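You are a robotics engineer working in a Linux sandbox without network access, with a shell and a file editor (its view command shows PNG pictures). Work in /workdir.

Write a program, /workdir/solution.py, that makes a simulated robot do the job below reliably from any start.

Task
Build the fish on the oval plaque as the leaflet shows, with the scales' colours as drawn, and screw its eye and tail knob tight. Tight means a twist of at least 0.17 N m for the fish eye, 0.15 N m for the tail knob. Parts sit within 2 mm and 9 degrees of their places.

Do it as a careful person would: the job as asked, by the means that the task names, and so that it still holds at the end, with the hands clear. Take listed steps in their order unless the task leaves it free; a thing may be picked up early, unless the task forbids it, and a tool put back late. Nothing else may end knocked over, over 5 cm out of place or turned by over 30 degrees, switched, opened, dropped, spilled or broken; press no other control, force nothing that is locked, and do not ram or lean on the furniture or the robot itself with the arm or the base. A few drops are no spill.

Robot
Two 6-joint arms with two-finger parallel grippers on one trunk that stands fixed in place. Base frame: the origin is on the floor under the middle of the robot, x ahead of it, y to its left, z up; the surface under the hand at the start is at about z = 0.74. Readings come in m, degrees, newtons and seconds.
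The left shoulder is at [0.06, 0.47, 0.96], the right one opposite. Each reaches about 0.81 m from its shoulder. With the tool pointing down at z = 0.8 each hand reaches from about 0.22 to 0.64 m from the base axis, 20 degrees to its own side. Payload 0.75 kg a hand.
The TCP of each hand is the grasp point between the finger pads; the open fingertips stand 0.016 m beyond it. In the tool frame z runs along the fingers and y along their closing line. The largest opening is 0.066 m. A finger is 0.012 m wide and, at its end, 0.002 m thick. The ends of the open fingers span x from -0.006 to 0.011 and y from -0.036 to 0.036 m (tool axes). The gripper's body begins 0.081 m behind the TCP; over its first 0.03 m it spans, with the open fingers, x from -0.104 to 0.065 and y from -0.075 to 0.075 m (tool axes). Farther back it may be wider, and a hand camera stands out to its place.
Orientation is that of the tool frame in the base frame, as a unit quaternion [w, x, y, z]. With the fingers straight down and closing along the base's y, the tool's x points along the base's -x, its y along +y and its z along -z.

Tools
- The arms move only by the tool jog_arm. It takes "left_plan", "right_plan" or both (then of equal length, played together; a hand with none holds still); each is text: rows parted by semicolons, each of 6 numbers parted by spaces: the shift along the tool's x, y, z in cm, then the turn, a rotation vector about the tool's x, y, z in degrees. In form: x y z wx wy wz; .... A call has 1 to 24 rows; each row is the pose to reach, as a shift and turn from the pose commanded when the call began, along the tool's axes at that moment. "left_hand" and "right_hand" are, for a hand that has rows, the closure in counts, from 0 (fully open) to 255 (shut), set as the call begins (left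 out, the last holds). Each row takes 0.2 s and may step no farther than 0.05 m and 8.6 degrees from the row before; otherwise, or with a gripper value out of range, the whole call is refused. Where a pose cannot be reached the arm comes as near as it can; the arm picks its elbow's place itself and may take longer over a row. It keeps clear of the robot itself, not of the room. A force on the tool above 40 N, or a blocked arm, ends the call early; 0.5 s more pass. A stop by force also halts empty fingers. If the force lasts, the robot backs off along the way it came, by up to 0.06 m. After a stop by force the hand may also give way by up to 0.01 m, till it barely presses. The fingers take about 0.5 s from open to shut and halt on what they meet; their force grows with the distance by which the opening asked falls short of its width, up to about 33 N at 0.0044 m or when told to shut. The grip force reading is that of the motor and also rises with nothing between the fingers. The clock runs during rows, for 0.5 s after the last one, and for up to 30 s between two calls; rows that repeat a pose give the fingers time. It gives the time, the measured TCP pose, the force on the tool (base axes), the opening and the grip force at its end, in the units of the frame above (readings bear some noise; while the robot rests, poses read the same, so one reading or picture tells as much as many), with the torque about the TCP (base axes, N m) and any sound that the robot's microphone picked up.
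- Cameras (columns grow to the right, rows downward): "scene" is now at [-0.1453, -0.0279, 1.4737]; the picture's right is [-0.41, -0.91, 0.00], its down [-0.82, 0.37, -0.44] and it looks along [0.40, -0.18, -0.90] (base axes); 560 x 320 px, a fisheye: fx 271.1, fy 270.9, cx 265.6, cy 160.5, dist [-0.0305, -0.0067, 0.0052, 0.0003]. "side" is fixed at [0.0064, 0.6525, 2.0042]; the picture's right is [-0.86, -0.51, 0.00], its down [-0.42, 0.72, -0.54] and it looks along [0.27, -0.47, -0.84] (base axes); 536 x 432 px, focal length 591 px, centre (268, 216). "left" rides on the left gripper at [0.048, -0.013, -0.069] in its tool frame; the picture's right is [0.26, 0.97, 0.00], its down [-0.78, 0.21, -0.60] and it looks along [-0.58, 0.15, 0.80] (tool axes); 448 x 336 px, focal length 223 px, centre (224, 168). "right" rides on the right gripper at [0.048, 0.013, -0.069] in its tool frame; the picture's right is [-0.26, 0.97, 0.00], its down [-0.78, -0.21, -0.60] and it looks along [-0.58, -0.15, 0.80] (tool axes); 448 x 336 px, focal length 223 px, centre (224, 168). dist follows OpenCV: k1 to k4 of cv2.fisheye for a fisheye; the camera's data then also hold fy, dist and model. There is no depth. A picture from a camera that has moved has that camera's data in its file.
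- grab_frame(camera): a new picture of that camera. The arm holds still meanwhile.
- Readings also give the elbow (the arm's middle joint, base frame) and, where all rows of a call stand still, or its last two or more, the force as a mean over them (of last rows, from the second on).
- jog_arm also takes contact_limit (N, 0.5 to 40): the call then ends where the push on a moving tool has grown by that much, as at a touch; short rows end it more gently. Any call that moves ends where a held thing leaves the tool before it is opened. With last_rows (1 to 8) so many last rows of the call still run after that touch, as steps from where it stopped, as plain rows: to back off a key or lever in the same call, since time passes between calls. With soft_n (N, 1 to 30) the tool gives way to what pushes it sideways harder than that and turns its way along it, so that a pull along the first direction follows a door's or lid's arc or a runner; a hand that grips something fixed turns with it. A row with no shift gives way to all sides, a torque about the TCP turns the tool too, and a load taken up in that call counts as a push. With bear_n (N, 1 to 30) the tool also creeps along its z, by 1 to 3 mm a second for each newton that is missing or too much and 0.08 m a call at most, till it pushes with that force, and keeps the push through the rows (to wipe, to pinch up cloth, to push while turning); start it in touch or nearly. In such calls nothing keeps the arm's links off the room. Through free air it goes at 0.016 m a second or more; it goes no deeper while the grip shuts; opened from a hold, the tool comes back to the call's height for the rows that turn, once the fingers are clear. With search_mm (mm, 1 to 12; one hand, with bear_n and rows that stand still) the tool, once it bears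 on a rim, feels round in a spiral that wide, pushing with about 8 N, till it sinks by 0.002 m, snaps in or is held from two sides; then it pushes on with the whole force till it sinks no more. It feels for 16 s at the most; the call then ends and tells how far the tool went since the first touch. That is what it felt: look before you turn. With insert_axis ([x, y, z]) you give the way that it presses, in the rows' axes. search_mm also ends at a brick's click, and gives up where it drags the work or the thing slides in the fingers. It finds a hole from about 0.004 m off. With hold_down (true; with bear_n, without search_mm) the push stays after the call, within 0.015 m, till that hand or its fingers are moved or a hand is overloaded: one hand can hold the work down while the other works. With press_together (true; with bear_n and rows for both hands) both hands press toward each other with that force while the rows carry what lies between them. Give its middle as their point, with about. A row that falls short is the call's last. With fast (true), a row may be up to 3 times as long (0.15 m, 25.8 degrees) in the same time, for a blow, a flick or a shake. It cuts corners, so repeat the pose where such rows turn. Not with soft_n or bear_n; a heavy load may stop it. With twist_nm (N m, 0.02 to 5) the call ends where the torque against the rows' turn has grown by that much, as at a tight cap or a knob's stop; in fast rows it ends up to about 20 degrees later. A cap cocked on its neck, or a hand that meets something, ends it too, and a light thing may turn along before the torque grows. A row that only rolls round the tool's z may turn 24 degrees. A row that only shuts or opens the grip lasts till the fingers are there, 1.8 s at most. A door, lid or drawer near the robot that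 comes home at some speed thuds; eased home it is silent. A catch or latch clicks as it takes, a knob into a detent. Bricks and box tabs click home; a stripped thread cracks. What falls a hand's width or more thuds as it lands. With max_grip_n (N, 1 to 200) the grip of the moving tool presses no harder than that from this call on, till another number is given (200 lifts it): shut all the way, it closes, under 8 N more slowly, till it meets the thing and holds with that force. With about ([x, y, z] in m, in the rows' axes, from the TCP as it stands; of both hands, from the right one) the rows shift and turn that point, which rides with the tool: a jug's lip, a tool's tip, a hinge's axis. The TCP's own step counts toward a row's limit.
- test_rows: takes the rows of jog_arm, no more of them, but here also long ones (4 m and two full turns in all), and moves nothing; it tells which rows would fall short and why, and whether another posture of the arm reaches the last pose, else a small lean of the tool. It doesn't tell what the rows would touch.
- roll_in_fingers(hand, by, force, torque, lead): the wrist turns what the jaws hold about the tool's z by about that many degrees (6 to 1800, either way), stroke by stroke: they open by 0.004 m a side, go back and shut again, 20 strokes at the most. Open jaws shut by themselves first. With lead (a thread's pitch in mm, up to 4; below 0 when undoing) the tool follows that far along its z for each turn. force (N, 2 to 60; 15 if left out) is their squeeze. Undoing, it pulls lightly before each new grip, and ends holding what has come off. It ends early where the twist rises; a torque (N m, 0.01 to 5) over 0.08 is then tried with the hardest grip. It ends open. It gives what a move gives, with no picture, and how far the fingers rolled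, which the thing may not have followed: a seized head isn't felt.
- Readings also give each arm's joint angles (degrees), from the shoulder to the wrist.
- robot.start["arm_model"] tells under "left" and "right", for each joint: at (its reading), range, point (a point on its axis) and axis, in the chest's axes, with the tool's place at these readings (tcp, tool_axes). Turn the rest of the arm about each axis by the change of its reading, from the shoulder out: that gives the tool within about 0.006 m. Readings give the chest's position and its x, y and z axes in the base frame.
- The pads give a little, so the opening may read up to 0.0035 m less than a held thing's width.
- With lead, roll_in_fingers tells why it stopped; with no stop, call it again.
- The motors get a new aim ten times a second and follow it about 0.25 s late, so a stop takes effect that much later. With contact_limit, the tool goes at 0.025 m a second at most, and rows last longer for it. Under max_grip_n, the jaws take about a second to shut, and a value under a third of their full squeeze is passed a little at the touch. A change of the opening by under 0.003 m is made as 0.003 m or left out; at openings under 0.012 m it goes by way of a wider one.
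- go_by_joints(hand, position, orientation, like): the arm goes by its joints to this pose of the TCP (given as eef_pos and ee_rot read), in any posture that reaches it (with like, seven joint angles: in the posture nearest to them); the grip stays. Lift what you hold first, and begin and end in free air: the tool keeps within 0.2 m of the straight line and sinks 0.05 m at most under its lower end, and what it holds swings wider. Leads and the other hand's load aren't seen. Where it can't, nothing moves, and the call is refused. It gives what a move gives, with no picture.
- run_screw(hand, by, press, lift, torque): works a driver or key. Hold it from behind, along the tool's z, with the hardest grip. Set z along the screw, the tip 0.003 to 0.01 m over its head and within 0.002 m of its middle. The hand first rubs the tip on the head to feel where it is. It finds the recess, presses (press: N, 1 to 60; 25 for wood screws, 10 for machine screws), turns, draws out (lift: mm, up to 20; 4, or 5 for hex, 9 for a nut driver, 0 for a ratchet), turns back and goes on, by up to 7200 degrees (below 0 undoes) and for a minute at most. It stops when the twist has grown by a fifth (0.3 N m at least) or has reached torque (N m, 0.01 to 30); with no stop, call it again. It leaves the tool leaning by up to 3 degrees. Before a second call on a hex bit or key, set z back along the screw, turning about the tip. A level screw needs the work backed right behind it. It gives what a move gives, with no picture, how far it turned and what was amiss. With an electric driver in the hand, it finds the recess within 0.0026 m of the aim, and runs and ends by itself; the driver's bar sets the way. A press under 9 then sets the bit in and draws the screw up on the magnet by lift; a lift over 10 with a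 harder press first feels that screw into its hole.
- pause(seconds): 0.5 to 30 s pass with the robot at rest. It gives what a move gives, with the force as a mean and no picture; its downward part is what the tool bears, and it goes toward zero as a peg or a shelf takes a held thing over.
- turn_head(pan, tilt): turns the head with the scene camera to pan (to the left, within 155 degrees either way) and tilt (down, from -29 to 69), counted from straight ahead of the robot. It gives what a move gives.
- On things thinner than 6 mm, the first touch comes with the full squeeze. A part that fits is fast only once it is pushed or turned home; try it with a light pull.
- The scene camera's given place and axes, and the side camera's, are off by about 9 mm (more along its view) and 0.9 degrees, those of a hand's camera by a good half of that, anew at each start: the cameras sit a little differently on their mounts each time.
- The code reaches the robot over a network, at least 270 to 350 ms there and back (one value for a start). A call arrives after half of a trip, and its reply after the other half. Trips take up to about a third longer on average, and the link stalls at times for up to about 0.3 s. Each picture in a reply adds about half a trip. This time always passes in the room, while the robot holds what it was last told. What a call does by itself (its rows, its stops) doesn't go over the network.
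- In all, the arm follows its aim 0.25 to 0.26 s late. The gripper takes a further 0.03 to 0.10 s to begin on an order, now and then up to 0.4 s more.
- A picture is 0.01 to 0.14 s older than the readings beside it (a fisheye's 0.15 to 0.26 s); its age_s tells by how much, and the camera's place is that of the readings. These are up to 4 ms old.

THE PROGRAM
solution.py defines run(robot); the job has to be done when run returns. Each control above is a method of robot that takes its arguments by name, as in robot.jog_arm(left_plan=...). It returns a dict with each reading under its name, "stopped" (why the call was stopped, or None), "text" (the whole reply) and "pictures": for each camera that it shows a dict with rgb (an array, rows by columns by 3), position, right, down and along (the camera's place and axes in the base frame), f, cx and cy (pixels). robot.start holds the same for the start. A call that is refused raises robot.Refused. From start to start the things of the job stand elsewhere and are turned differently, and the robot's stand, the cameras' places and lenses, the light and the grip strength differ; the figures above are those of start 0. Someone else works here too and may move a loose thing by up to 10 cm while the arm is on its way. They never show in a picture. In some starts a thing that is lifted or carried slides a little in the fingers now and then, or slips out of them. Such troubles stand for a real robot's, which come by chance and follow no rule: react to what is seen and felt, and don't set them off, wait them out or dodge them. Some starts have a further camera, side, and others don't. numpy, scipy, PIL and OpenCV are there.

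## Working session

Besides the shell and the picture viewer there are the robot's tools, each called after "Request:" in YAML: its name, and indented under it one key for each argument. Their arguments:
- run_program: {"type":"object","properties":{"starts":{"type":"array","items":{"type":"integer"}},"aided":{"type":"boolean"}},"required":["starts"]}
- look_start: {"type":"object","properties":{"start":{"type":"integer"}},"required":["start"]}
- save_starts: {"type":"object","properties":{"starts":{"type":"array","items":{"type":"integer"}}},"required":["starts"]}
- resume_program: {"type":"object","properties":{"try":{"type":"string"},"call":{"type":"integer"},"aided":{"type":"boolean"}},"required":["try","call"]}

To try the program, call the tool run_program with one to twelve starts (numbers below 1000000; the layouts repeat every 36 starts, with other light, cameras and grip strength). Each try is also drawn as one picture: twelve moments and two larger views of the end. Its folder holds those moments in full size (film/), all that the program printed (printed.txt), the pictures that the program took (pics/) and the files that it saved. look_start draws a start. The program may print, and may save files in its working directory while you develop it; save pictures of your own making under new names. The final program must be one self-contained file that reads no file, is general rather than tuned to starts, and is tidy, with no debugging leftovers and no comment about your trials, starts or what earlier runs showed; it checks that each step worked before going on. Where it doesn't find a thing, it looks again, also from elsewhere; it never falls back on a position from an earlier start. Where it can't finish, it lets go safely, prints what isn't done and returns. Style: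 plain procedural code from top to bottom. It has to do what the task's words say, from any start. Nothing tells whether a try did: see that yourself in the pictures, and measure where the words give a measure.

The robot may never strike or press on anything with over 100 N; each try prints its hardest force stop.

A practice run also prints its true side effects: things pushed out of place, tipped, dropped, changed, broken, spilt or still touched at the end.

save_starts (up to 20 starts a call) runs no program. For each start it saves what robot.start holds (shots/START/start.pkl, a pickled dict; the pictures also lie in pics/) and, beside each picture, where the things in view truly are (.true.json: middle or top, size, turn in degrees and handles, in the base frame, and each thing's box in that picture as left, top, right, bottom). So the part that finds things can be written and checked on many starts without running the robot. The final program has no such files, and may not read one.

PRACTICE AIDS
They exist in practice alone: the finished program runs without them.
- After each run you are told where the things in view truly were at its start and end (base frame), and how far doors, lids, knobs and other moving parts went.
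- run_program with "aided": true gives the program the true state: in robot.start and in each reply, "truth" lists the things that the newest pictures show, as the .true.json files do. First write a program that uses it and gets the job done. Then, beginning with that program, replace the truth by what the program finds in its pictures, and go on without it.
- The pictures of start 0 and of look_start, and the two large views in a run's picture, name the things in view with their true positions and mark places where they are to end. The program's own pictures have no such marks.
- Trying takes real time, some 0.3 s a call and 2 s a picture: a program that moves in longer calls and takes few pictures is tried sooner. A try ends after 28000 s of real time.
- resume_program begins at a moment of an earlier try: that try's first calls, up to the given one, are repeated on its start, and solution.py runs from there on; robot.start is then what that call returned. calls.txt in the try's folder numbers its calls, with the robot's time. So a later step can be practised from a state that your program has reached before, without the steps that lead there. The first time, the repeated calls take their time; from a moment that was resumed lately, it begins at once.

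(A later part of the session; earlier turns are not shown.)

Request:
run_program:
  starts: [36,37,40,41,42,43,44,46,47,48,49,51]
  aided: true

```text
start 36: the program ran to its end; ended at 821 s after 369 calls; force stops 0; side effects: none; picture: runs/023_start36/film.png
truly, at the start (base frame, m): oval plaque middle [0.405, -0.175, 0.764], turned -92.0 degrees; fish tail middle [0.645, -0.545, 0.748], turned 109.0 degrees; fish fin middle [0.64, -0.416, 0.749], turned -16.0 degrees; fish fin middle [0.342, -0.626, 0.749], turned -139.0 degrees; teal fish scale middle [0.307, 0.258, 0.75], turned 129.0 degrees; red fish scale middle [0.505, 0.243, 0.75], turned -140.0 degrees; red fish scale middle [0.56, 0.321, 0.75], turned -23.0 degrees; white fish scale middle [0.593, -0.125, 0.75], turned -141.0 degrees; teal fish scale middle [0.492, 0.111, 0.75], turned 59.0 degrees; white fish scale middle [0.563, 0.144, 0.75], turned 166.0 degrees; teal fish scale middle [0.371, 0.398, 0.75], turned -22.0 degrees; red fish scale middle [0.3, 0.142, 0.75], turned -115.0 degrees; red fish scale middle [0.434, 0.209, 0.75], turned -85.0 degrees; teal fish scale middle [0.414, 0.097, 0.75], turned -119.0 degrees; red fish scale middle [0.592, -0.03, 0.75], turned -164.0 degrees; white fish scale middle [0.417, 0.327, 0.75], turned 22.0 degrees
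truly, at the end (base frame, m): oval plaque middle [0.405, -0.175, 0.764], turned -92.0 degrees; fish tail middle [0.645, -0.545, 0.748], turned 109.0 degrees; fish fin middle [0.657, -0.33, 0.747], turned 24.0 degrees; fish fin middle [0.342, -0.626, 0.749], turned -139.0 degrees; teal fish scale middle [0.255, 0.304, 0.75], turned 99.0 degrees; red fish scale middle [0.505, 0.243, 0.75], turned -140.0 degrees; red fish scale middle [0.56, 0.321, 0.75], turned -23.0 degrees; white fish scale middle [0.593, -0.125, 0.75], turned -141.0 degrees; teal fish scale middle [0.492, 0.111, 0.75], turned 59.0 degrees; white fish scale middle [0.563, 0.144, 0.75], turned 166.0 degrees; teal fish scale middle [0.371, 0.398, 0.75], turned -22.0 degrees; red fish scale middle [0.378, 0.094, 0.751], turned -120.0 degrees; red fish scale middle [0.434, 0.209, 0.75], turned -85.0 degrees; teal fish scale middle [0.431, 0.092, 0.751], turned -146.0 degrees; red fish scale middle [0.592, -0.03, 0.75], turned -164.0 degrees; white fish scale middle [0.42, 0.352, 0.751], turned 6.0 degrees
real 1051 s, cpu 124 s

start 37: the program ran to its end; ended at 1005 s after 449 calls; force stops 0; side effects: none; picture: runs/023_start37/film.png
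truly, at the start (base frame, m): oval plaque middle [0.375, -0.248, 0.764], turned -90.0 degrees; fish tail middle [0.531, -0.577, 0.748], turned 68.0 degrees; fish fin middle [0.519, -0.732, 0.749], turned 41.0 degrees; fish fin middle [0.409, -0.743, 0.749], turned 25.0 degrees; teal fish scale middle [0.492, 0.259, 0.75], turned 64.0 degrees; red fish scale middle [0.415, 0.272, 0.75], turned 160.0 degrees; red fish scale middle [0.334, 0.104, 0.75], turned 89.0 degrees; white fish scale middle [0.4, -0.024, 0.751], turned -92.0 degrees; teal fish scale middle [0.469, 0.023, 0.751], turned -41.0 degrees; white fish scale middle [0.265, 0.05, 0.75], turned 168.0 degrees; teal fish scale middle [0.471, 0.114, 0.75], turned -74.0 degrees; red fish scale middle [0.334, 0.226, 0.75], turned -138.0 degrees; red fish scale middle [0.242, 0.123, 0.75], turned -18.0 degrees; teal fish scale middle [0.55, 0.086, 0.75], turned 81.0 degrees; red fish scale middle [0.334, 0.026, 0.751], turned -63.0 degrees; white fish scale middle [0.398, 0.138, 0.75], turned -110.0 degrees
truly, at the end (base frame, m): oval plaque middle [0.375, -0.248, 0.764], turned -90.0 degrees; fish tail middle [0.531, -0.577, 0.748], turned 68.0 degrees; fish fin middle [0.519, -0.732, 0.749], turned 41.0 degrees; fish fin middle [0.402, -0.739, 0.749], turned 42.0 degrees; teal fish scale middle [0.492, 0.259, 0.75], turned 64.0 degrees; red fish scale middle [0.415, 0.272, 0.75], turned 160.0 degrees; red fish scale middle [0.331, 0.099, 0.75], turned -93.0 degrees; white fish scale middle [0.407, -0.016, 0.751], turned 87.0 degrees; teal fish scale middle [0.533, 0.077, 0.75], turned 90.0 degrees; white fish scale middle [0.265, 0.05, 0.75], turned 168.0 degrees; teal fish scale middle [0.471,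 0.114, 0.75], turned -74.0 degrees; red fish scale middle [0.334, 0.226, 0.75], turned -138.0 degrees; red fish scale middle [0.242, 0.123, 0.75], turned -18.0 degrees; teal fish scale middle [0.554, 0.091, 0.751], turned 84.0 degrees; red fish scale middle [0.334, 0.025, 0.751], turned -65.0 degrees; white fish scale middle [0.398, 0.138, 0.75], turned -110.0 degrees
real 1198 s, cpu 164 s

start 40: the program ran to its end; ended at 362 s after 163 calls; force stops 0; side effects: none; picture: runs/023_start40/film.png
truly, at the start (base frame, m): oval plaque middle [0.394, -0.403, 0.764], turned -90.0 degrees; fish tail middle [0.468, -0.691, 0.748], turned -81.0 degrees; fish fin middle [0.624, -0.711, 0.749], turned -171.0 degrees; fish fin middle [0.527, -0.861, 0.749], turned -173.0 degrees; teal fish scale middle [0.345, 0.168, 0.75], turned 97.0 degrees; red fish scale middle [0.434, 0.115, 0.75], turned -126.0 degrees; red fish scale middle [0.223, -0.077, 0.751], turned -110.0 degrees; white fish scale middle [0.395, -0.156, 0.751], turned -85.0 degrees; teal fish scale middle [0.484, -0.103, 0.75], turned -112.0 degrees; white fish scale middle [0.236, -0.009, 0.75], turned 88.0 degrees; teal fish scale middle [0.651, -0.147, 0.75], turned -43.0 degrees; red fish scale middle [0.454, -0.03, 0.75], turned 23.0 degrees; red fish scale middle [0.303, 0.009, 0.75], turned 32.0 degrees; teal fish scale middle [0.498, -0.181, 0.751], turned -99.0 degrees; red fish scale middle [0.303, -0.107, 0.75], turned -122.0 degrees; white fish scale middle [0.561, -0.1, 0.75], turned -7.0 degrees
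truly, at the end (base frame, m): oval plaque middle [0.394, -0.403, 0.764], turned -90.0 degrees; fish tail middle [0.468, -0.691, 0.748], turned -81.0 degrees; fish fin middle [0.626, -0.711, 0.749], turned -170.0 degrees; fish fin middle [0.529, -0.86, 0.749], turned 178.0 degrees; teal fish scale middle [0.345, 0.168, 0.75], turned 97.0 degrees; red fish scale middle [0.434, 0.115, 0.75], turned -126.0 degrees; red fish scale middle [0.223, -0.077, 0.751], turned -110.0 degrees; white fish scale middle [0.395, -0.156, 0.751], turned -85.0 degrees; teal fish scale middle [0.484, -0.103, 0.75], turned -112.0 degrees; white fish scale middle [0.237, -0.006, 0.751], turned 89.0 degrees; teal fish scale middle [0.651, -0.147, 0.75], turned -43.0 degrees; red fish scale middle [0.454, -0.03, 0.75], turned 23.0 degrees; red fish scale middle [0.303, 0.009, 0.75], turned 32.0 degrees; teal fish scale middle [0.498, -0.181, 0.751], turned -99.0 degrees; red fish scale middle [0.302, -0.109, 0.751], turned -126.0 degrees; white fish scale middle [0.561, -0.1, 0.75], turned -7.0 degrees
real 526 s, cpu 83 s

start 41: the program ran to its end; ended at 722 s after 291 calls; force stops 0; side effects: none; picture: runs/023_start41/film.png
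truly, at the start (base frame, m): oval plaque middle [0.418, -0.151, 0.764], turned -92.0 degrees; fish tail middle [0.433, -0.462, 0.748], turned -87.0 degrees; fish fin middle [0.583, -0.498, 0.749], turned 173.0 degrees; fish fin middle [0.431, -0.598, 0.749], turned 165.0 degrees; teal fish scale middle [0.32, 0.185, 0.75], turned 152.0 degrees; red fish scale middle [0.592, 0.073, 0.75], turned 179.0 degrees; red fish scale middle [0.232, 0.148, 0.751], turned -143.0 degrees; white fish scale middle [0.221, 0.298, 0.75], turned 108.0 degrees; teal fish scale middle [0.447, 0.16, 0.75], turned -168.0 degrees; white fish scale middle [0.337, 0.414, 0.75], turned 140.0 degrees; teal fish scale middle [0.617, 0.163, 0.75], turned 35.0 degrees; red fish scale middle [0.349, 0.114, 0.75], turned -92.0 degrees; red fish scale middle [0.328, 0.339, 0.75], turned 88.0 degrees; teal fish scale middle [0.446, 0.088, 0.75], turned 163.0 degrees; red fish scale middle [0.528, 0.146, 0.75], turned -17.0 degrees; white fish scale middle [0.415, 0.286, 0.75], turned 17.0 degrees
truly, at the end (base frame, m): oval plaque middle [0.418, -0.151, 0.764], turned -92.0 degrees; fish tail middle [0.433, -0.462, 0.748], turned -87.0 degrees; fish fin middle [0.791, -0.552, 0.747], turned -66.0 degrees; fish fin middle [0.431, -0.598, 0.749], turned 165.0 degrees; teal fish scale middle [0.32, 0.185, 0.75], turned 152.0 degrees; red fish scale middle [0.592, 0.073, 0.75], turned 179.0 degrees; red fish scale middle [0.232, 0.148, 0.751], turned -143.0 degrees; white fish scale middle [0.221, 0.298, 0.75], turned 108.0 degrees; teal fish scale middle [0.395, 0.109, 0.75], turned -141.0 degrees; white fish scale middle [0.337, 0.414, 0.75], turned 140.0 degrees; teal fish scale middle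 [0.617, 0.163, 0.75], turned 35.0 degrees; red fish scale middle [0.278, 0.064, 0.751], turned -83.0 degrees; red fish scale middle [0.328, 0.339, 0.75], turned 88.0 degrees; teal fish scale middle [0.446, 0.088, 0.75], turned 163.0 degrees; red fish scale middle [0.465, 0.038, 0.749], turned 81.0 degrees; white fish scale middle [0.415, 0.286, 0.75], turned 17.0 degrees
real 985 s, cpu 163 s

start 42: the program ran to its end; ended at 967 s after 444 calls; force stops 0; side effects: none; picture: runs/023_start42/film.png
truly, at the start (base frame, m): oval plaque middle [0.375, -0.198, 0.764], turned -90.0 degrees; fish tail middle [0.499, -0.504, 0.748], turned -60.0 degrees; fish fin middle [0.584, -0.657, 0.749], turned 87.0 degrees; fish fin middle [0.34, -0.643, 0.749], turned 19.0 degrees; teal fish scale middle [0.323, 0.167, 0.751], turned -65.0 degrees; red fish scale middle [0.44, 0.302, 0.75], turned -141.0 degrees; red fish scale middle [0.266, 0.317, 0.75], turned 150.0 degrees; white fish scale middle [0.226, 0.169, 0.75], turned 21.0 degrees; teal fish scale middle [0.296, 0.245, 0.75], turned -151.0 degrees; white fish scale middle [0.318, 0.086, 0.751], turned -108.0 degrees; teal fish scale middle [0.459, 0.104, 0.751], turned -138.0 degrees; red fish scale middle [0.285, 0.018, 0.75], turned -81.0 degrees; teal fish scale middle [0.605, 0.154, 0.75], turned -130.0 degrees; red fish scale middle [0.589, 0.077, 0.75], turned -98.0 degrees; white fish scale middle [0.47, 0.02, 0.75], turned -67.0 degrees; red fish scale middle [0.544, -0.049, 0.75], turned 81.0 degrees
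truly, at the end (base frame, m): oval plaque middle [0.375, -0.198, 0.764], turned -90.0 degrees; fish tail middle [0.499, -0.504, 0.748], turned -60.0 degrees; fish fin middle [0.581, -0.647, 0.749], turned -13.0 degrees; fish fin middle [0.34, -0.643, 0.749], turned 19.0 degrees; teal fish scale middle [0.323, 0.167, 0.751], turned -65.0 degrees; red fish scale middle [0.447, 0.348, 0.75], turned 61.0 degrees; red fish scale middle [0.266, 0.317, 0.75], turned 150.0 degrees; white fish scale middle [0.226, 0.169, 0.75], turned 21.0 degrees; teal fish scale middle [0.296, 0.245, 0.75], turned -151.0 degrees; white fish scale middle [0.318, 0.086, 0.751], turned -108.0 degrees; teal fish scale middle [0.48, 0.165, 0.75], turned 54.0 degrees; red fish scale middle [0.285, 0.018, 0.75], turned -81.0 degrees; teal fish scale middle [0.605, 0.154, 0.75], turned -130.0 degrees; red fish scale middle [0.589, 0.077, 0.75], turned -98.0 degrees; white fish scale middle [0.518, 0.117, 0.751], turned 76.0 degrees; red fish scale middle [0.544, -0.049, 0.75], turned 81.0 degrees
real 1148 s, cpu 122 s

start 43: the program ran to its end; ended at 580 s after 269 calls; force stops 0; side effects: none; picture: runs/023_start43/film.png
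truly, at the start (base frame, m): oval plaque middle [0.425, -0.148, 0.764], turned -90.0 degrees; fish tail middle [0.49, -0.438, 0.748], turned 173.0 degrees; fish fin middle [0.613, -0.49, 0.749], turned -132.0 degrees; fish fin middle [0.324, -0.605, 0.749], turned 42.0 degrees; teal fish scale middle [0.37, 0.224, 0.751], turned -62.0 degrees; red fish scale middle [0.441, 0.368, 0.75], turned -157.0 degrees; red fish scale middle [0.267, 0.231, 0.751], turned -105.0 degrees; white fish scale middle [0.585, 0.164, 0.75], turned -129.0 degrees; teal fish scale middle [0.594, -0.129, 0.75], turned -166.0 degrees; white fish scale middle [0.297, 0.316, 0.75], turned 160.0 degrees; teal fish scale middle [0.516, 0.162, 0.75], turned -81.0 degrees; red fish scale middle [0.44, 0.253, 0.75], turned -159.0 degrees; red fish scale middle [0.573, 0.247, 0.75], turned 167.0 degrees; teal fish scale middle [0.581, 0.075, 0.75], turned -128.0 degrees; red fish scale middle [0.307, 0.074, 0.75], turned 87.0 degrees; white fish scale middle [0.509, 0.083, 0.751], turned -56.0 degrees
truly, at the end (base frame, m): oval plaque middle [0.425, -0.148, 0.764], turned -90.0 degrees; fish tail middle [0.49, -0.438, 0.748], turned 173.0 degrees; fish fin middle [0.613, -0.49, 0.749], turned -132.0 degrees; fish fin middle [0.385, -0.67, 0.749], turned 133.0 degrees; teal fish scale middle [0.37, 0.224, 0.751], turned -62.0 degrees; red fish scale middle [0.441, 0.368, 0.75], turned -157.0 degrees; red fish scale middle [0.311, 0.187, 0.751], turned -81.0 degrees; white fish scale middle [0.605, 0.159, 0.751], turned -156.0 degrees; teal fish scale middle [0.594, -0.129, 0.75], turned -166.0 degrees; white fish scale middle [0.297, 0.316, 0.75], turned 160.0 degrees; teal fish scale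 middle [0.455, 0.131, 0.75], turned -124.0 degrees; red fish scale middle [0.44, 0.253, 0.75], turned -159.0 degrees; red fish scale middle [0.573, 0.247, 0.75], turned 167.0 degrees; teal fish scale middle [0.581, 0.075, 0.75], turned -128.0 degrees; red fish scale middle [0.307, 0.074, 0.75], turned 87.0 degrees; white fish scale middle [0.509, 0.083, 0.751], turned -56.0 degrees
real 784 s, cpu 95 s

start 44: the program ran to its end; ended at 1008 s after 438 calls; force stops 0; side effects: none; picture: runs/023_start44/film.png
truly, at the start (base frame, m): oval plaque middle [0.398, -0.157, 0.764], turned -89.0 degrees; fish tail middle [0.5, -0.421, 0.748], turned 13.0 degrees; fish fin middle [0.48, -0.608, 0.749], turned 106.0 degrees; fish fin middle [0.313, -0.667, 0.749], turned 50.0 degrees; teal fish scale middle [0.347, 0.187, 0.751], turned -91.0 degrees; red fish scale middle [0.379, 0.272, 0.75], turned -104.0 degrees; red fish scale middle [0.27, 0.237, 0.751], turned -96.0 degrees; white fish scale middle [0.58, 0.222, 0.75], turned -2.0 degrees; teal fish scale middle [0.425, 0.187, 0.75], turned -83.0 degrees; white fish scale middle [0.444, 0.36, 0.75], turned 83.0 degrees; teal fish scale middle [0.284, 0.398, 0.75], turned 127.0 degrees; red fish scale middle [0.244, 0.089, 0.751], turned -48.0 degrees; red fish scale middle [0.279, 0.299, 0.75], turned 171.0 degrees; teal fish scale middle [0.476, 0.065, 0.75], turned 153.0 degrees; red fish scale middle [0.641, 0.19, 0.75], turned -101.0 degrees; white fish scale middle [0.405, 0.11, 0.75], turned -22.0 degrees
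truly, at the end (base frame, m): oval plaque middle [0.398, -0.157, 0.764], turned -89.0 degrees; fish tail middle [0.5, -0.421, 0.748], turned 13.0 degrees; fish fin middle [0.482, -0.608, 0.749], turned 106.0 degrees; fish fin middle [0.186, -0.56, 0.745], turned 163.0 degrees; teal fish scale middle [0.347, 0.187, 0.751], turned -91.0 degrees; red fish scale middle [0.379, 0.272, 0.75], turned -104.0 degrees; red fish scale middle [0.27, 0.237, 0.751], turned -96.0 degrees; white fish scale middle [0.57, 0.244, 0.751], turned -91.0 degrees; teal fish scale middle [0.425, 0.187, 0.75], turned -83.0 degrees; white fish scale middle [0.444, 0.36, 0.75], turned 83.0 degrees; teal fish scale middle [0.402, 0.436, 0.754], turned 64.0 degrees; red fish scale middle [0.244, 0.089, 0.751], turned -48.0 degrees; red fish scale middle [0.351, 0.363, 0.751], turned -14.0 degrees; teal fish scale middle [0.476, 0.065, 0.75], turned 153.0 degrees; red fish scale middle [0.641, 0.19, 0.75], turned -101.0 degrees; white fish scale middle [0.405, 0.11, 0.75], turned -22.0 degrees
real 1221 s, cpu 203 s

start 46: the program ran to its end; ended at 751 s after 334 calls; force stops 0; side effects: none; picture: runs/023_start46/film.png
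truly, at the start (base frame, m): oval plaque middle [0.422, -0.157, 0.764], turned -89.0 degrees; fish tail middle [0.543, -0.45, 0.748], turned -14.0 degrees; fish fin middle [0.561, -0.625, 0.749], turned -18.0 degrees; fish fin middle [0.397, -0.646, 0.749], turned 133.0 degrees; teal fish scale middle [0.513, 0.331, 0.75], turned 72.0 degrees; red fish scale middle [0.441, 0.292, 0.751], turned -81.0 degrees; red fish scale middle [0.43, 0.099, 0.751], turned -92.0 degrees; white fish scale middle [0.58, 0.235, 0.75], turned -160.0 degrees; teal fish scale middle [0.598, 0.052, 0.75], turned 25.0 degrees; white fish scale middle [0.311, 0.18, 0.75], turned -91.0 degrees; teal fish scale middle [0.279, 0.245, 0.75], turned 158.0 degrees; red fish scale middle [0.455, 0.185, 0.75], turned 70.0 degrees; red fish scale middle [0.426, 0.403, 0.75], turned 109.0 degrees; teal fish scale middle [0.526, 0.159, 0.75], turned -95.0 degrees; red fish scale middle [0.36, 0.064, 0.751], turned -121.0 degrees; white fish scale middle [0.501, 0.087, 0.75], turned 68.0 degrees
truly, at the end (base frame, m): oval plaque middle [0.422, -0.157, 0.764], turned -89.0 degrees; fish tail middle [0.543, -0.45, 0.748], turned -14.0 degrees; fish fin middle [0.653, -0.617, 0.749], turned 14.0 degrees; fish fin middle [0.4, -0.649, 0.749], turned 125.0 degrees; teal fish scale middle [0.513, 0.331, 0.75], turned 72.0 degrees; red fish scale middle [0.441, 0.292, 0.751], turned -81.0 degrees; red fish scale middle [0.43, 0.099, 0.751], turned -90.0 degrees; white fish scale middle [0.581, 0.239, 0.751], turned -168.0 degrees; teal fish scale middle [0.598, 0.052, 0.75], turned 25.0 degrees; white fish scale middle [0.362, 0.139, 0.751], turned 137.0 degrees; teal fish scale middle [0.279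, 0.245, 0.75], turned 158.0 degrees; red fish scale middle [0.455, 0.185, 0.75], turned 70.0 degrees; red fish scale middle [0.426, 0.403, 0.75], turned 109.0 degrees; teal fish scale middle [0.564, 0.2, 0.751], turned 83.0 degrees; red fish scale middle [0.367, 0.043, 0.751], turned 71.0 degrees; white fish scale middle [0.501, 0.087, 0.75], turned 68.0 degrees
real 1000 s, cpu 143 s

start 47: the program ran to its end; ended at 835 s after 379 calls; force stops 0; side effects: none; picture: runs/023_start47/film.png
truly, at the start (base frame, m): oval plaque middle [0.38, -0.209, 0.764], turned -96.0 degrees; fish tail middle [0.631, -0.652, 0.748], turned 78.0 degrees; fish fin middle [0.492, -0.657, 0.749], turned -138.0 degrees; fish fin middle [0.385, -0.667, 0.749], turned 97.0 degrees; teal fish scale middle [0.51, 0.101, 0.75], turned 40.0 degrees; red fish scale middle [0.618, 0.3, 0.75], turned 157.0 degrees; red fish scale middle [0.695, 0.133, 0.75], turned 97.0 degrees; white fish scale middle [0.391, 0.025, 0.751], turned -116.0 degrees; teal fish scale middle [0.617, 0.06, 0.75], turned 62.0 degrees; white fish scale middle [0.572, -0.241, 0.75], turned -42.0 degrees; teal fish scale middle [0.31, 0.214, 0.75], turned -46.0 degrees; red fish scale middle [0.282, 0.103, 0.75], turned -58.0 degrees; red fish scale middle [0.432, 0.285, 0.75], turned -74.0 degrees; teal fish scale middle [0.419, 0.094, 0.75], turned 102.0 degrees; red fish scale middle [0.514, 0.196, 0.75], turned 133.0 degrees; white fish scale middle [0.426, 0.177, 0.75], turned 84.0 degrees
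truly, at the end (base frame, m): oval plaque middle [0.38, -0.209, 0.764], turned -96.0 degrees; fish tail middle [0.631, -0.652, 0.748], turned 78.0 degrees; fish fin middle [0.492, -0.657, 0.749], turned -138.0 degrees; fish fin middle [0.298, -0.655, 0.749], turned 164.0 degrees; teal fish scale middle [0.48, 0.056, 0.751], turned -73.0 degrees; red fish scale middle [0.618, 0.3, 0.75], turned 157.0 degrees; red fish scale middle [0.695, 0.133, 0.75], turned 97.0 degrees; white fish scale middle [0.451, 0.049, 0.75], turned -41.0 degrees; teal fish scale middle [0.617, 0.06, 0.75], turned 62.0 degrees; white fish scale middle [0.572, -0.241, 0.75], turned -42.0 degrees; teal fish scale middle [0.31, 0.214, 0.75], turned -46.0 degrees; red fish scale middle [0.282, 0.103, 0.75], turned -58.0 degrees; red fish scale middle [0.432, 0.285, 0.75], turned -74.0 degrees; teal fish scale middle [0.417, 0.1, 0.751], turned 92.0 degrees; red fish scale middle [0.53, 0.232, 0.751], turned 167.0 degrees; white fish scale middle [0.426, 0.177, 0.75], turned 84.0 degrees
real 1051 s, cpu 125 s

start 48: the program ran to its end; ended at 1244 s after 630 calls; force stops 0; side effects: none; picture: runs/023_start48/film.png
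truly, at the start (base frame, m): oval plaque middle [0.356, -0.102, 0.764], turned -90.0 degrees; fish tail middle [0.465, -0.396, 0.748], turned -81.0 degrees; fish fin middle [0.378, -0.609, 0.749], turned 88.0 degrees; fish fin middle [0.615, -0.581, 0.749], turned 84.0 degrees; teal fish scale middle [0.326, 0.224, 0.75], turned 84.0 degrees; red fish scale middle [0.357, 0.129, 0.75], turned 1.0 degrees; red fish scale middle [0.327, 0.309, 0.751], turned -128.0 degrees; white fish scale middle [0.225, 0.314, 0.75], turned -86.0 degrees; teal fish scale middle [0.621, 0.138, 0.75], turned -168.0 degrees; white fish scale middle [0.425, 0.169, 0.75], turned 164.0 degrees; teal fish scale middle [0.527, 0.208, 0.75], turned -150.0 degrees; red fish scale middle [0.256, 0.143, 0.75], turned -40.0 degrees; red fish scale middle [0.601, 0.245, 0.75], turned 25.0 degrees; teal fish scale middle [0.506, 0.292, 0.75], turned -115.0 degrees; red fish scale middle [0.578, -0.173, 0.75], turned -6.0 degrees; white fish scale middle [0.361, 0.381, 0.75], turned -7.0 degrees
truly, at the end (base frame, m): oval plaque middle [0.356, -0.102, 0.764], turned -90.0 degrees; fish tail middle [0.465, -0.396, 0.748], turned -81.0 degrees; fish fin middle [0.258, -0.602, 0.749], turned -144.0 degrees; fish fin middle [0.608, -0.537, 0.749], turned 90.0 degrees; teal fish scale middle [0.326, 0.224, 0.75], turned 84.0 degrees; red fish scale middle [0.357, 0.129, 0.75], turned 1.0 degrees; red fish scale middle [0.327, 0.309, 0.751], turned -128.0 degrees; teal fish scale middle [0.621, 0.138, 0.75], turned -168.0 degrees; white fish scale middle [0.425, 0.169, 0.75], turned 164.0 degrees; teal fish scale middle [0.511, 0.228, 0.749], turned 178.0 degrees; red fish scale middle [0.256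, 0.143, 0.75], turned -40.0 degrees; red fish scale middle [0.601, 0.245, 0.75], turned 25.0 degrees; teal fish scale middle [0.506, 0.292, 0.75], turned -115.0 degrees; red fish scale middle [0.504, -0.211, 0.751], turned -61.0 degrees; white fish scale middle [0.361, 0.381, 0.75], turned -7.0 degrees; red fish scale middle [0.549, -0.008, 0.75], turned 78.0 degrees
real 1367 s, cpu 169 s

start 49: the program ran to its end; ended at 803 s after 342 calls; force stops 0; side effects: none; picture: runs/023_start49/film.png
truly, at the start (base frame, m): oval plaque middle [0.388, -0.27, 0.764], turned -86.0 degrees; fish tail middle [0.465, -0.525, 0.748], turned -90.0 degrees; fish fin middle [0.412, -0.781, 0.749], turned 43.0 degrees; fish fin middle [0.413, -0.671, 0.749], turned 85.0 degrees; teal fish scale middle [0.317, 0.109, 0.75], turned 102.0 degrees; red fish scale middle [0.52, 0.036, 0.75], turned 9.0 degrees; red fish scale middle [0.236, 0.138, 0.751], turned -130.0 degrees; white fish scale middle [0.219, 0.231, 0.75], turned -8.0 degrees; teal fish scale middle [0.483, 0.267, 0.75], turned -167.0 degrees; white fish scale middle [0.346, -0.037, 0.75], turned 48.0 degrees; teal fish scale middle [0.516, 0.101, 0.75], turned -108.0 degrees; red fish scale middle [0.211, 0.053, 0.751], turned -70.0 degrees; red fish scale middle [0.415, 0.175, 0.751], turned -52.0 degrees; teal fish scale middle [0.51, -0.033, 0.75], turned -31.0 degrees; red fish scale middle [0.437, 0.099, 0.75], turned 175.0 degrees; white fish scale middle [0.343, 0.188, 0.75], turned 108.0 degrees
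truly, at the end (base frame, m): oval plaque middle [0.388, -0.27, 0.764], turned -86.0 degrees; fish tail middle [0.465, -0.525, 0.748], turned -90.0 degrees; fish fin middle [0.523, -0.829, 0.749], turned -80.0 degrees; fish fin middle [0.47, -0.703, 0.749], turned -120.0 degrees; teal fish scale middle [0.317, 0.109, 0.751], turned 102.0 degrees; red fish scale middle [0.52, 0.036, 0.75], turned 9.0 degrees; red fish scale middle [0.236, 0.138, 0.751], turned -130.0 degrees; white fish scale middle [0.219, 0.231, 0.75], turned -8.0 degrees; teal fish scale middle [0.483, 0.267, 0.75], turned -167.0 degrees; white fish scale middle [0.342, -0.033, 0.749], turned -151.0 degrees; teal fish scale middle [0.566, 0.119, 0.751], turned -41.0 degrees; red fish scale middle [0.368, 0.058, 0.751], turned -175.0 degrees; red fish scale middle [0.415, 0.175, 0.751], turned -52.0 degrees; teal fish scale middle [0.51, -0.033, 0.75], turned -31.0 degrees; red fish scale middle [0.437, 0.099, 0.75], turned 175.0 degrees; white fish scale middle [0.343, 0.188, 0.75], turned 108.0 degrees
real 998 s, cpu 132 s

start 51: the program ran to its end; ended at 660 s after 293 calls; force stops 0; side effects: none; picture: runs/023_start51/film.png
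truly, at the start (base frame, m): oval plaque middle [0.388, -0.159, 0.764], turned -96.0 degrees; fish tail middle [0.486, -0.471, 0.748], turned -105.0 degrees; fish fin middle [0.728, -0.491, 0.749], turned -14.0 degrees; fish fin middle [0.66, -0.406, 0.749], turned 88.0 degrees; teal fish scale middle [0.364, 0.155, 0.75], turned -108.0 degrees; red fish scale middle [0.436, 0.067, 0.75], turned 178.0 degrees; red fish scale middle [0.632, 0.345, 0.75], turned 150.0 degrees; white fish scale middle [0.437, 0.347, 0.75], turned -135.0 degrees; teal fish scale middle [0.591, -0.178, 0.75], turned 97.0 degrees; white fish scale middle [0.345, 0.072, 0.75], turned -106.0 degrees; teal fish scale middle [0.436, 0.14, 0.75], turned 38.0 degrees; red fish scale middle [0.277, 0.125, 0.751], turned -82.0 degrees; red fish scale middle [0.503, 0.072, 0.75], turned -87.0 degrees; teal fish scale middle [0.57, 0.017, 0.75], turned 82.0 degrees; red fish scale middle [0.664, 0.221, 0.75], turned -77.0 degrees; white fish scale middle [0.52, 0.185, 0.75], turned 65.0 degrees
truly, at the end (base frame, m): oval plaque middle [0.388, -0.159, 0.764], turned -96.0 degrees; fish tail middle [0.486, -0.471, 0.748], turned -105.0 degrees; fish fin middle [0.78, -0.557, 0.748], turned -83.0 degrees; fish fin middle [0.567, -0.552, 0.749], turned 167.0 degrees; teal fish scale middle [0.364, 0.155, 0.751], turned -108.0 degrees; red fish scale middle [0.436, 0.067, 0.75], turned 178.0 degrees; red fish scale middle [0.632, 0.345, 0.75], turned 150.0 degrees; white fish scale middle [0.437, 0.347, 0.75], turned -135.0 degrees; teal fish scale middle [0.591, -0.178, 0.75], turned 97.0 degrees; white fish scale middle [0.393, 0.12, 0.751], turned -163.0 degrees; teal fish scale middle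 [0.436, 0.14, 0.75], turned 38.0 degrees; red fish scale middle [0.277, 0.125, 0.751], turned -82.0 degrees; red fish scale middle [0.539, 0.065, 0.751], turned -23.0 degrees; teal fish scale middle [0.57, 0.017, 0.75], turned 82.0 degrees; red fish scale middle [0.664, 0.221, 0.75], turned -77.0 degrees; white fish scale middle [0.52, 0.185, 0.75], turned 65.0 degrees
real 838 s, cpu 97 s
```

```bash
cd /workdir && cat src/70_handle.py src/80_task.py
```

```text
# ---------------------------------------------------------------- picking a part up and setting it down

FIRM_GRIP = np.array([1 * MM, 0.4 * MM, 1 * MM, 1 * DEG, 1.2 * DEG, 3 * DEG])
SLID_GRIP = np.array([4 * MM, 0.6 * MM, 4 * MM, 1.5 * DEG, 10 * DEG, 10 * DEG])


def sight(job, arm, part, doubt):
    """Measures a loose part from close by; False if it doesn't show within about that doubt."""
    view = look(job, arm)
    part.T = raised(part.T, max(0, TABLE_Z - lowest(part.kind, part.T))) if part.fallen else flat(part.T)
    loosen(job.known, part, doubt, 8, 2 * MM, 0.7 * doubt / MM if part.fallen else 0.3)
    return track_part(job, view, part, least=0.4 if doubt > 0.005 else 0.3)


def holds(job, arm):
    return arm.load is not None and abs(opening(job, arm) - arm.width) < 2.4 * MM + 0.1 * arm.width


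def measure_load(job, arm, view):
    """Finds how the part sits in the fingers, as far as the picture tells."""
    kind = arm.load.kind
    carry = carried_to(shift(*-PAD) @ arm.gripped)
    firm, slid = [fit_shape(view, kind.shape, inv(arm.mount) @ arm.gripped, carry * sigmas ** 2 @ carry.T, levels)
                  for sigmas, levels in ((FIRM_GRIP, [(2, 1.2), (1, 1)]), (SLID_GRIP, [(4, 1.2), (2, 1.2), (1, 1)]))]
    if firm and slid and slid.score > max(firm.score + 0.08, 0.4):
        arm.gripped, firm = arm.mount @ slid.T, slid
        dbg('SLID', slid.x * U)
    if firm and firm.score > 0.25:
        arm.held = arm.mount @ firm.T
        note_colour(job, view, arm.load, firm.T)


def close_in(job, plan):
    """Brings the open fingers round a part; False if it isn't where the plan has it."""
    arm, part, planned = plan.arm, plan.part, plan.part.T
    if not travel(job, arm, backed(part.T @ plan.grasp, 0.04), OPEN):
        return False
    for count, (doubt, distance) in enumerate([(0.008, 0.016), (0.003, 0)] + [(0.002, 0)] * 5):
        if not sight(job, arm, part, doubt):
            dbg('NOT SEEN')
            return False
        if part.kind in NUTS:
            part.T = part.T @ pose(rot_z(yaw_of(inv(part.T) @ planned)))
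        moved, off = gap(planned, part.T), gap(part.T @ plan.grasp, tool_pose(job, arm))
        dbg('sighted', moved * U, 'tool off', off * U)
        if (np.abs(off[:3]) < np.array([1.6, 2.5, 1.2]) * MM * max(1 + part.fallen / 2, count / 3)).all():
            return True
        tool = backed(part.T @ plan.grasp, distance)
        if norm(moved[:3]) > 0.02 or norm(moved[3:]) > 18 * DEG or not in_reach(job, arm, tool):
            dbg('MOVED')
            return False
        if not steer(job, arm, tool, plan.width + LEEWAY):
            return False
    return False


def pick(job, plan):
    """Grips and lifts a part; False if that fails."""
    arm, part = plan.arm, plan.part
    if not close_in(job, plan):
        steer(job, arm, backed(tool_pose(job, arm), 0.02))
        return False
    miss = inv(tool_pose(job, arm)) @ part.T @ plan.grasp
    arm.load, arm.width = part, plan.width
    arm.gripped = arm.held = shift(0, -apply(miss, PAD)[1], 0) @ miss @ inv(plan.hold)
    set_fingers(job, arm, 0)
    dbg('grip', opening(job, arm), plan.width)
    if not holds(job, arm):
        dbg('BAD GRIP')
        release(job, arm)
    return rise(job, arm) and holds(job, arm)


def release(job, arm):
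    """Opens the fingers a little and draws them off the part."""
    part, arm.load = arm.load, None
    part.T = tool_pose(job, arm) @ arm.held
    set_fingers(job, arm, max(opening(job, arm), arm.width) + 0.012)
    T = tool_pose(job, arm)
    follow(job, arm, [backed(T, distance) for distance in (0.004, 0.012, 0.024)])
    follow(job, arm, [backed(T, 0.04)] * 2, OPEN)


def set_down(job, arm, spot):
    """Sets the part that is held on the table in this pose; True if it is seen to stand there."""
    part = arm.load
    if not (travel(job, arm, raised(spot, 0.025) @ inv(arm.held)) and holds(job, arm)):
        return False
    measure_load(job, arm, look(job, arm))
    steer(job, arm, raised(spot, -1.5 * MM) @ inv(arm.held), stride=0.004)
    dbg('set down', gap(spot, tool_pose(job, arm) @ arm.held) * U, job.reading[arm.hand + '_wrist_force'])
    release(job, arm)
    part.fallen = False
    return sight(job, arm, part, 0.006)


# ---------------------------------------------------------------- fitting a part to the plaque

GUESSES = np.mgrid[-16:17, -16:17].T * 0.25 * MM
PEG_HEIGHT = (PEG_TOP - PLAQUE_TOP) * MM


def offset(job, arm, step):
    """How far the held part is from its seat, in the seat's axes."""
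    return gap(job.plaque.T @ step.seat, tool_pose(job, arm) @ arm.held)


def over_seat(job, arm, step, height, aside=(0, 0), turn=0):
    return job.plaque.T @ step.seat @ pose(rot_z(turn), [*aside, height]) @ inv(arm.held)


def take_aim(job, arm):
    """Measures the load and the plaque; False if the load is gone or the plaque isn't where it was."""
    if not holds(job, arm):
        return False
    view = look(job, arm)
    measure_load(job, arm, view)
    jostle(job.known, job.plaque, 0.4 * MM, 0.15)
    return track_work(job, view)


def hover(job, arm, step, top, aside=(0, 0)):
    """Comes down in two measured steps till the held part is just over the height top."""
    for height in (0.013, 0.004):
        steer(job, arm, over_seat(job, arm, step, top + height, aside), stride=0.004)
        take_aim(job, arm)
        dbg('aim', offset(job, arm, step) * U, 'held', arm.held[:3, 3] * 1e3)


def line_up(job, arm, step):
    """Brings the held part over its peg or stud; False if it is gone or the plaque can't be found."""
    for _ in range(3):
        if travel(job, arm, over_seat(job, arm, step, step.entry + 0.025)) and take_aim(job, arm):
            return True
        dbg('LINE UP FAILED')
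        if not (holds(job, arm) and regain_plaque(job)):
            break
    return False


def dab(job, arm, step, top, depth, aside=(0, 0), turn=0):
    """Lowers the held part from over the height top to depth under it; tells how far under top it got."""
    heights = [] if offset(job, arm, step)[2] > top + 0.002 else [top + 0.004, top + 0.008, top + 0.005]
    heights += [top + 0.003, *np.linspace(top + 0.001, top - depth, 4)]
    follow(job, arm, [over_seat(job, arm, step, height, aside, turn) for height in heights])
    dbg('dab', np.array(aside) * 1e3, turn, offset(job, arm, step) * U, job.reading['right_wrist_force'])
    return top - offset(job, arm, step)[2]


def wiggle(job, arm):
    """Rocks the tool to all sides, keeping its push."""
    sides = np.r_[polar(2.2 * MM, np.array([0, 0, 180, 180, 90, 90, 270, 270, 45, 45, 225, 225, 135, 135, 315, 315])), [[0, 0]]]
    jog(job, arm, [shift(x, y, 0) @ arm.command for x, y in sides])


def find_peg(job, arm, step):
    """Dabs the part where its hole most likely is over the peg or stud, till it sinks on."""
    chances = (1 + (norm(GUESSES) / (1.7 * MM)) ** 2) ** -3
    for _ in range(10):
        aside = GUESSES.reshape(-1, 2)[blur(chances, 3).argmax()]
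        hover(job, arm, step, step.entry, aside)
        if not (holds(job, arm) and alike(arm.load, step)):
            break
        needed = 0.001 if step.kind in NUTS else 0.0033
        if dab(job, arm, step, step.entry, 0.005, aside) < needed:
            chances *= 1 - 0.9 * np.exp(-(norm(GUESSES - offset(job, arm, step)[:2]) / (1.2 * MM)) ** 3)
            wiggle(job, arm)
            dbg('wiggled', offset(job, arm, step) * U, job.reading['right_wrist_force'])
        sunk = step.entry - offset(job, arm, step)[2] > 0.9 * needed
        if sunk and holds(job, arm) and (step.kind not in NUTS or catch_thread(job, arm, step)):
            return True
        dbg('stuck')
        chances *= 1 - 0.6 * np.exp(-(norm(GUESSES - aside) / (1.2 * MM)) ** 3)
    return False


def push_home(job, arm, step):
    """Lowers a part that has found its peg or stud, turning it a little if it doesn't go all the way."""
    top = PEG_HEIGHT if step.entry > PEG_HEIGHT + MM else 0
    steer(job, arm, over_seat(job, arm, step, top + 0.004 if top else -0.001), stride=0.004)
    for turn in (0, 0, 2.5, -2.5, 5, -5, None):
        take_aim(job, arm)
        dbg('ON', name_of(step), offset(job, arm, step) * U, job.reading['right_wrist_force'])
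        if offset(job, arm, step)[2] < 0.0022 or turn is None or not holds(job, arm):
            return holds(job, arm) and offset(job, arm, step)[2] < 0.0035
        if top:
            dab(job, arm, step, top, top + 0.0005, turn=turn)
        else:
            steer(job, arm, over_seat(job, arm, step, -0.0015, turn=turn))


def pose_on_seat(job, view, kind, seat, play):
    """The pose, in its seat's frame, of a part that should be on that seat; None if it doesn't show."""
    hidden = grow(paint(view, kind.shape, expect(job.known, view, job.plaque, seat).T), 8)
    jostle(job.known, job.plaque, 1 * MM, 0.4)
    track_work(job, altered(view, free=view.free & ~hidden))
    expected = expect(job.known, view, job.plaque, seat, play)
    fit = fit_shape(view, kind.shape, expected.T, expected.spread, levels_for(view, kind, expected.T))
    return nudge(fit.x) if fit and fit.score > (0.3 if kind in NUTS else 0.45) else None


def is_seated(job, arm, step):
    """Checks a part that has been let go, from other sides too if the first picture leaves doubt."""
    for side in (None, 70, -70):
        view = look_at(job, arm, apply(job.plaque.T @ step.seat, [0, 0, 0.015]), 0.15, side) if side else look(job, arm)
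        T = view and pose_on_seat(job, view, step.kind, step.seat, variances(2 * MM, 5, 2.5 * MM, 3))
        if T is not None:
            top = apply(T, [0, 0, step.kind.height]) - [0, 0, step.kind.height]
            dbg('RESULT', name_of(step), top * 1e3, 'tilt %.1f yaw %.1f' % (tilt_of(T), yaw_of(T)), truth_of(job, step, job.plaque.T @ step.seat))
            if norm(top[:2]) < 3 * MM and top[2] < 2.8 * MM and tilt_of(T) < 7 and abs(yaw_of(T)) < 8:
                step.seat = step.seat @ pose(rot_z(yaw_of(T)))
                return True
    dbg('NOT SEATED')
    return False


# ---------------------------------------------------------------- screwing the tail knob and the eye on

STROKE = 140
SNUG, TIGHT, WRIST_FRICTION = 0.15, 0.17, 0.08


def roll(job, arm, angle, per_row=23, **options):
    """Turns the last joint to this angle; False if the robot stopped."""
    turn = angle - inverse(arm.hand, arm.command)[5]
    count = min(int(abs(turn) / per_row) + 1, 24)
    return play(job, arm, np.outer(np.arange(1, count + 1) / count, [0, 0, 0, 0, 0, turn * DEG]), **options)


def face_stud(job, arm, step):
    """Turns a nut's seat so that the wrist arrives there at the beginning of a stroke."""
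    angle = inverse(arm.hand, reading_for(job.known, arm.hand, over_seat(job, arm, step, 0)))[5]
    step.seat = step.seat @ pose(rot_z(angle + STROKE))


def catch_thread(job, arm, step):
    """Gives a nut that bears on its stud one stroke; turns it back if it hasn't gone down the stud."""
    if offset(job, arm, step)[2] < step.entry - 0.0038:
        steer(job, arm, over_seat(job, arm, step, step.entry - 0.0085))
    roll(job, arm, STROKE, 12, twist_nm=SNUG)
    take_aim(job, arm)
    dbg('CATCH', offset(job, arm, step) * U, job.reading['right_wrist_force'])
    if holds(job, arm) and offset(job, arm, step)[2] < step.entry - 0.003 and norm(offset(job, arm, step)[:2]) < 0.003:
        return True
    roll(job, arm, -STROKE)
    return False


def grip_anew(job, arm, step, pad_x):
    """Lets go of the nut, turns the wrist back and grips it this far along the pads; tells the nut's height."""
    nut, arm.load = arm.load, None
    set_fingers(job, arm, arm.width + 0.016)
    if norm(offset(job, arm, step)[:2]) > 0.004:
        travel(job, arm, over_seat(job, arm, step, 0.02))
    roll(job, arm, -STROKE)
    T = pose_on_seat(job, look(job, arm), nut.kind, step.seat @ shift(0, 0, 0.002), variances(0.4 * MM, 1, 3 * MM, 1))
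    arm.load, arm.held = nut, inv(grasp_poses(nut.kind)[0, PITCHES == 0][0] @ shift(-pad_x, 0, -0.8 * MM))
    face_stud(job, arm, step)
    height = min(offset(job, arm, step)[2], 0.004) if T is None else T[2, 3] + 0.002
    aim = np.clip(height - 0.4 * MM, 0, 0.006)
    for _ in range(4):
        off = offset(job, arm, step)
        if norm(off[:2]) < 1.3 * MM and abs(off[2] - aim) < 1 * MM and norm(off[3:5]) < 1.5 * DEG:
            break
        steer(job, arm, over_seat(job, arm, step, aim))
    set_fingers(job, arm, 0)
    dbg('HEIGHT %.1f' % (height * 1e3), T is not None, offset(job, arm, step) * U, opening(job, arm))
    return height


def tighten(job, arm):
    """Turns on in small steps, far enough for the fingers to meet two flats; tells the greatest twist taken."""
    twists = [0]
    while len(twists) < 28 and max(twists) < 1.3 * TIGHT and holds(job, arm):
        roll(job, arm, inverse(arm.hand, arm.command)[5] + 1.9, 1)
        twists.append(job.reading[arm.hand + "_ft_torque"][2] - WRIST_FRICTION)
        if max(twists) > 1.1 * TIGHT and twists[-1] < max(twists):
            break
    dbg('TWISTS', np.array(twists))
    return max(twists)


def screw(job, arm, step):
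    """Runs a nut whose thread has caught down its stud, stroke by stroke, and tightens it.

    Tells the greatest twist that it has taken at the bottom; None if the nut is gone.
    """
    snug, twists, misses = False, [], 0
    for _ in range(24):
        height = grip_anew(job, arm, step, 3 * MM if snug else 1 * MM)
        misses = 0 if holds(job, arm) else misses + 1
        if misses == 3:
            return None
        if misses:
            continue
        if snug and height < 0.0025:
            twists.append(tighten(job, arm))
            if twists[-1] > 1.1 * TIGHT or sum(twist > SNUG / 2 for twist in twists) == 5:
                break
            snug = twists[-1] > SNUG / 2
        else:
            snug = not snug and not roll(job, arm, STROKE, 12, twist_nm=SNUG)
    return max(twists, default=0)


# ---------------------------------------------------------------- the job

def leaflet_steps():
    """Each part's seat on the plaque, and how far above it the part meets its peg or stud."""
    rows = [(FIN, "brass", x, y, PLAQUE_TOP, turn, PEG_TOP) for x, y, turn in FIN_PEGS]
    rows += [(TAIL, "brass", *TAIL_STUD[:2], PLAQUE_TOP, 0, TAIL_STUD[2])]
    rows += [(SCALE, colour, x - SOCKET_X, y, PLAQUE_TOP, 0, PEG_TOP) for x, y, colour in SCALE_PEGS]
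    rows += [(HEAD, "brass", *HEAD_STUD[:2], PLAQUE_TOP, 0, HEAD_STUD[2]),
             (KNOB, "red", *TAIL_STUD[:2], PLAQUE_TOP + TAIL.height / MM, 0, TAIL_STUD[2]),
             (EYE, "white", *HEAD_STUD[:2], PLAQUE_TOP + HEAD.height / MM, 0, HEAD_STUD[2])]
    return [Record(kind=kind, colour=colour, seat=pose(rot_z(turn), np.array([x, y, z]) * MM), entry=(top - z) * MM)
            for kind, colour, x, y, z, turn, top in rows]


def fit_part(job, arm, step):
    """Fits the held part; False if it isn't on its seat afterwards."""
    if step.kind in NUTS:
        face_stud(job, arm, step)
    if not (line_up(job, arm, step) and find_peg(job, arm, step)):
        return False
    if step.kind in NUTS:
        step.twist = screw(job, arm, step)
        release(job, arm)
        return step.twist is not None
    if not push_home(job, arm, step):
        return False
    release(job, arm)
    return is_seated(job, arm, step)


def put_by(job, arm, part):
    """Frees the hand of a part that is fallen or whose move has failed, and looks where and how that lies."""
    for _ in range(3):
        if holds(job, arm) and rise(job, arm) and holds(job, arm):
            measure_load(job, arm, look(job, arm))
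            spot = resting_pose(job, arm)
            dbg('REST!', spot[:2, 3], 'tilt %.0f fall %.0f' % (tilt_of(spot), 1e3 * (lowest(part.kind, spot) - TABLE_Z)))
            make_room(job, arm, spot)
            set_down(job, arm, spot)
    if arm.load is not None:
        dbg('DROPPED', name_of(part))
        release(job, arm)
    job.parts = without(job.parts, part)
    place = job.lost[part.kind.name] = flat(part.T)[:3, 3]
    for side in (0, 100, -100):
        if look_over(job, place, side, part.kind):
            break


def next_plan(job, step, failures):
    """What to move next: what has fallen on the plaque, else the step's part, else a fallen one; None if nothing."""
    fallen = [part for part in job.parts if part.fallen and failures % 6 < 5]
    for parts in ([part for part in fallen if lies_within(part, job.plaque)],
                  [part for part in job.parts if alike(part, step) and not part.fallen],
                  [part for part in fallen if part.kind is step.kind], fallen):
        plans = [plan_righting(job, part, failures) if part.fallen else plan_move(job, part, step.seat, failures)
                 for part in parts]
        if any(np.isfinite(plan.cost) for plan in plans):
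            return min(plans, key=lambda plan: plan.cost)
    return None


def do_step(job, step):
    """Brings a part to its seat, by way of the table where one grasp can't do it."""
    failures = searches = 0
    for _ in range(24):
        snapshot(job, 'job_%d.pkl' % _N[0])
        plan = next_plan(job, step, failures)
        if plan is None:
            dbg('SEARCH', name_of(step))
            searches += not search_table(job, step.kind, searches)
            if searches == 3:
                break
        else:
            arm, part = plan.arm, plan.part
            dbg('=====', name_of(part), part.T[:2, 3], arm.hand, '%.1f' % plan.cost, 'pitch %.0f' % (180 - tilt_of(plan.grasp)), plan.relay is not None and plan.relay[:2, 3], 't', job.reading['time'])
            make_room(job, arm, part.T, job.plaque.T @ step.seat if plan.relay is None else plan.relay)
            if pick(job, plan) and not part.fallen:
                if plan.relay is None and fit_part(job, arm, step):
                    job.parts = without(job.parts, part)
                    return True
                if plan.relay is not None and set_down(job, arm, plan.relay):
                    continue
            put_by(job, arm, part)
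        failures += 1
    return False


def run(robot):
    job = new_job(robot)
    if survey(job):
        dbg('FOUND', len(job.parts), [name_of(s) for s in job.steps if sum(alike(p, s) for p in job.parts) != sum(alike(p, s) for p in job.steps)])
        while job.steps and do_step(job, job.steps[0]):
            job.fitted.append(job.steps.pop(0))
    for arm in job.arms.values():
        park(job, arm)
    undone = [f"fit the {name_of(step)}" for step in job.steps]
    undone += [f"tighten the {name_of(step)}" for step in job.fitted if step.kind in NUTS and step.twist < TIGHT]
    if undone:
        print("Not done:", ", ".join(undone))
```

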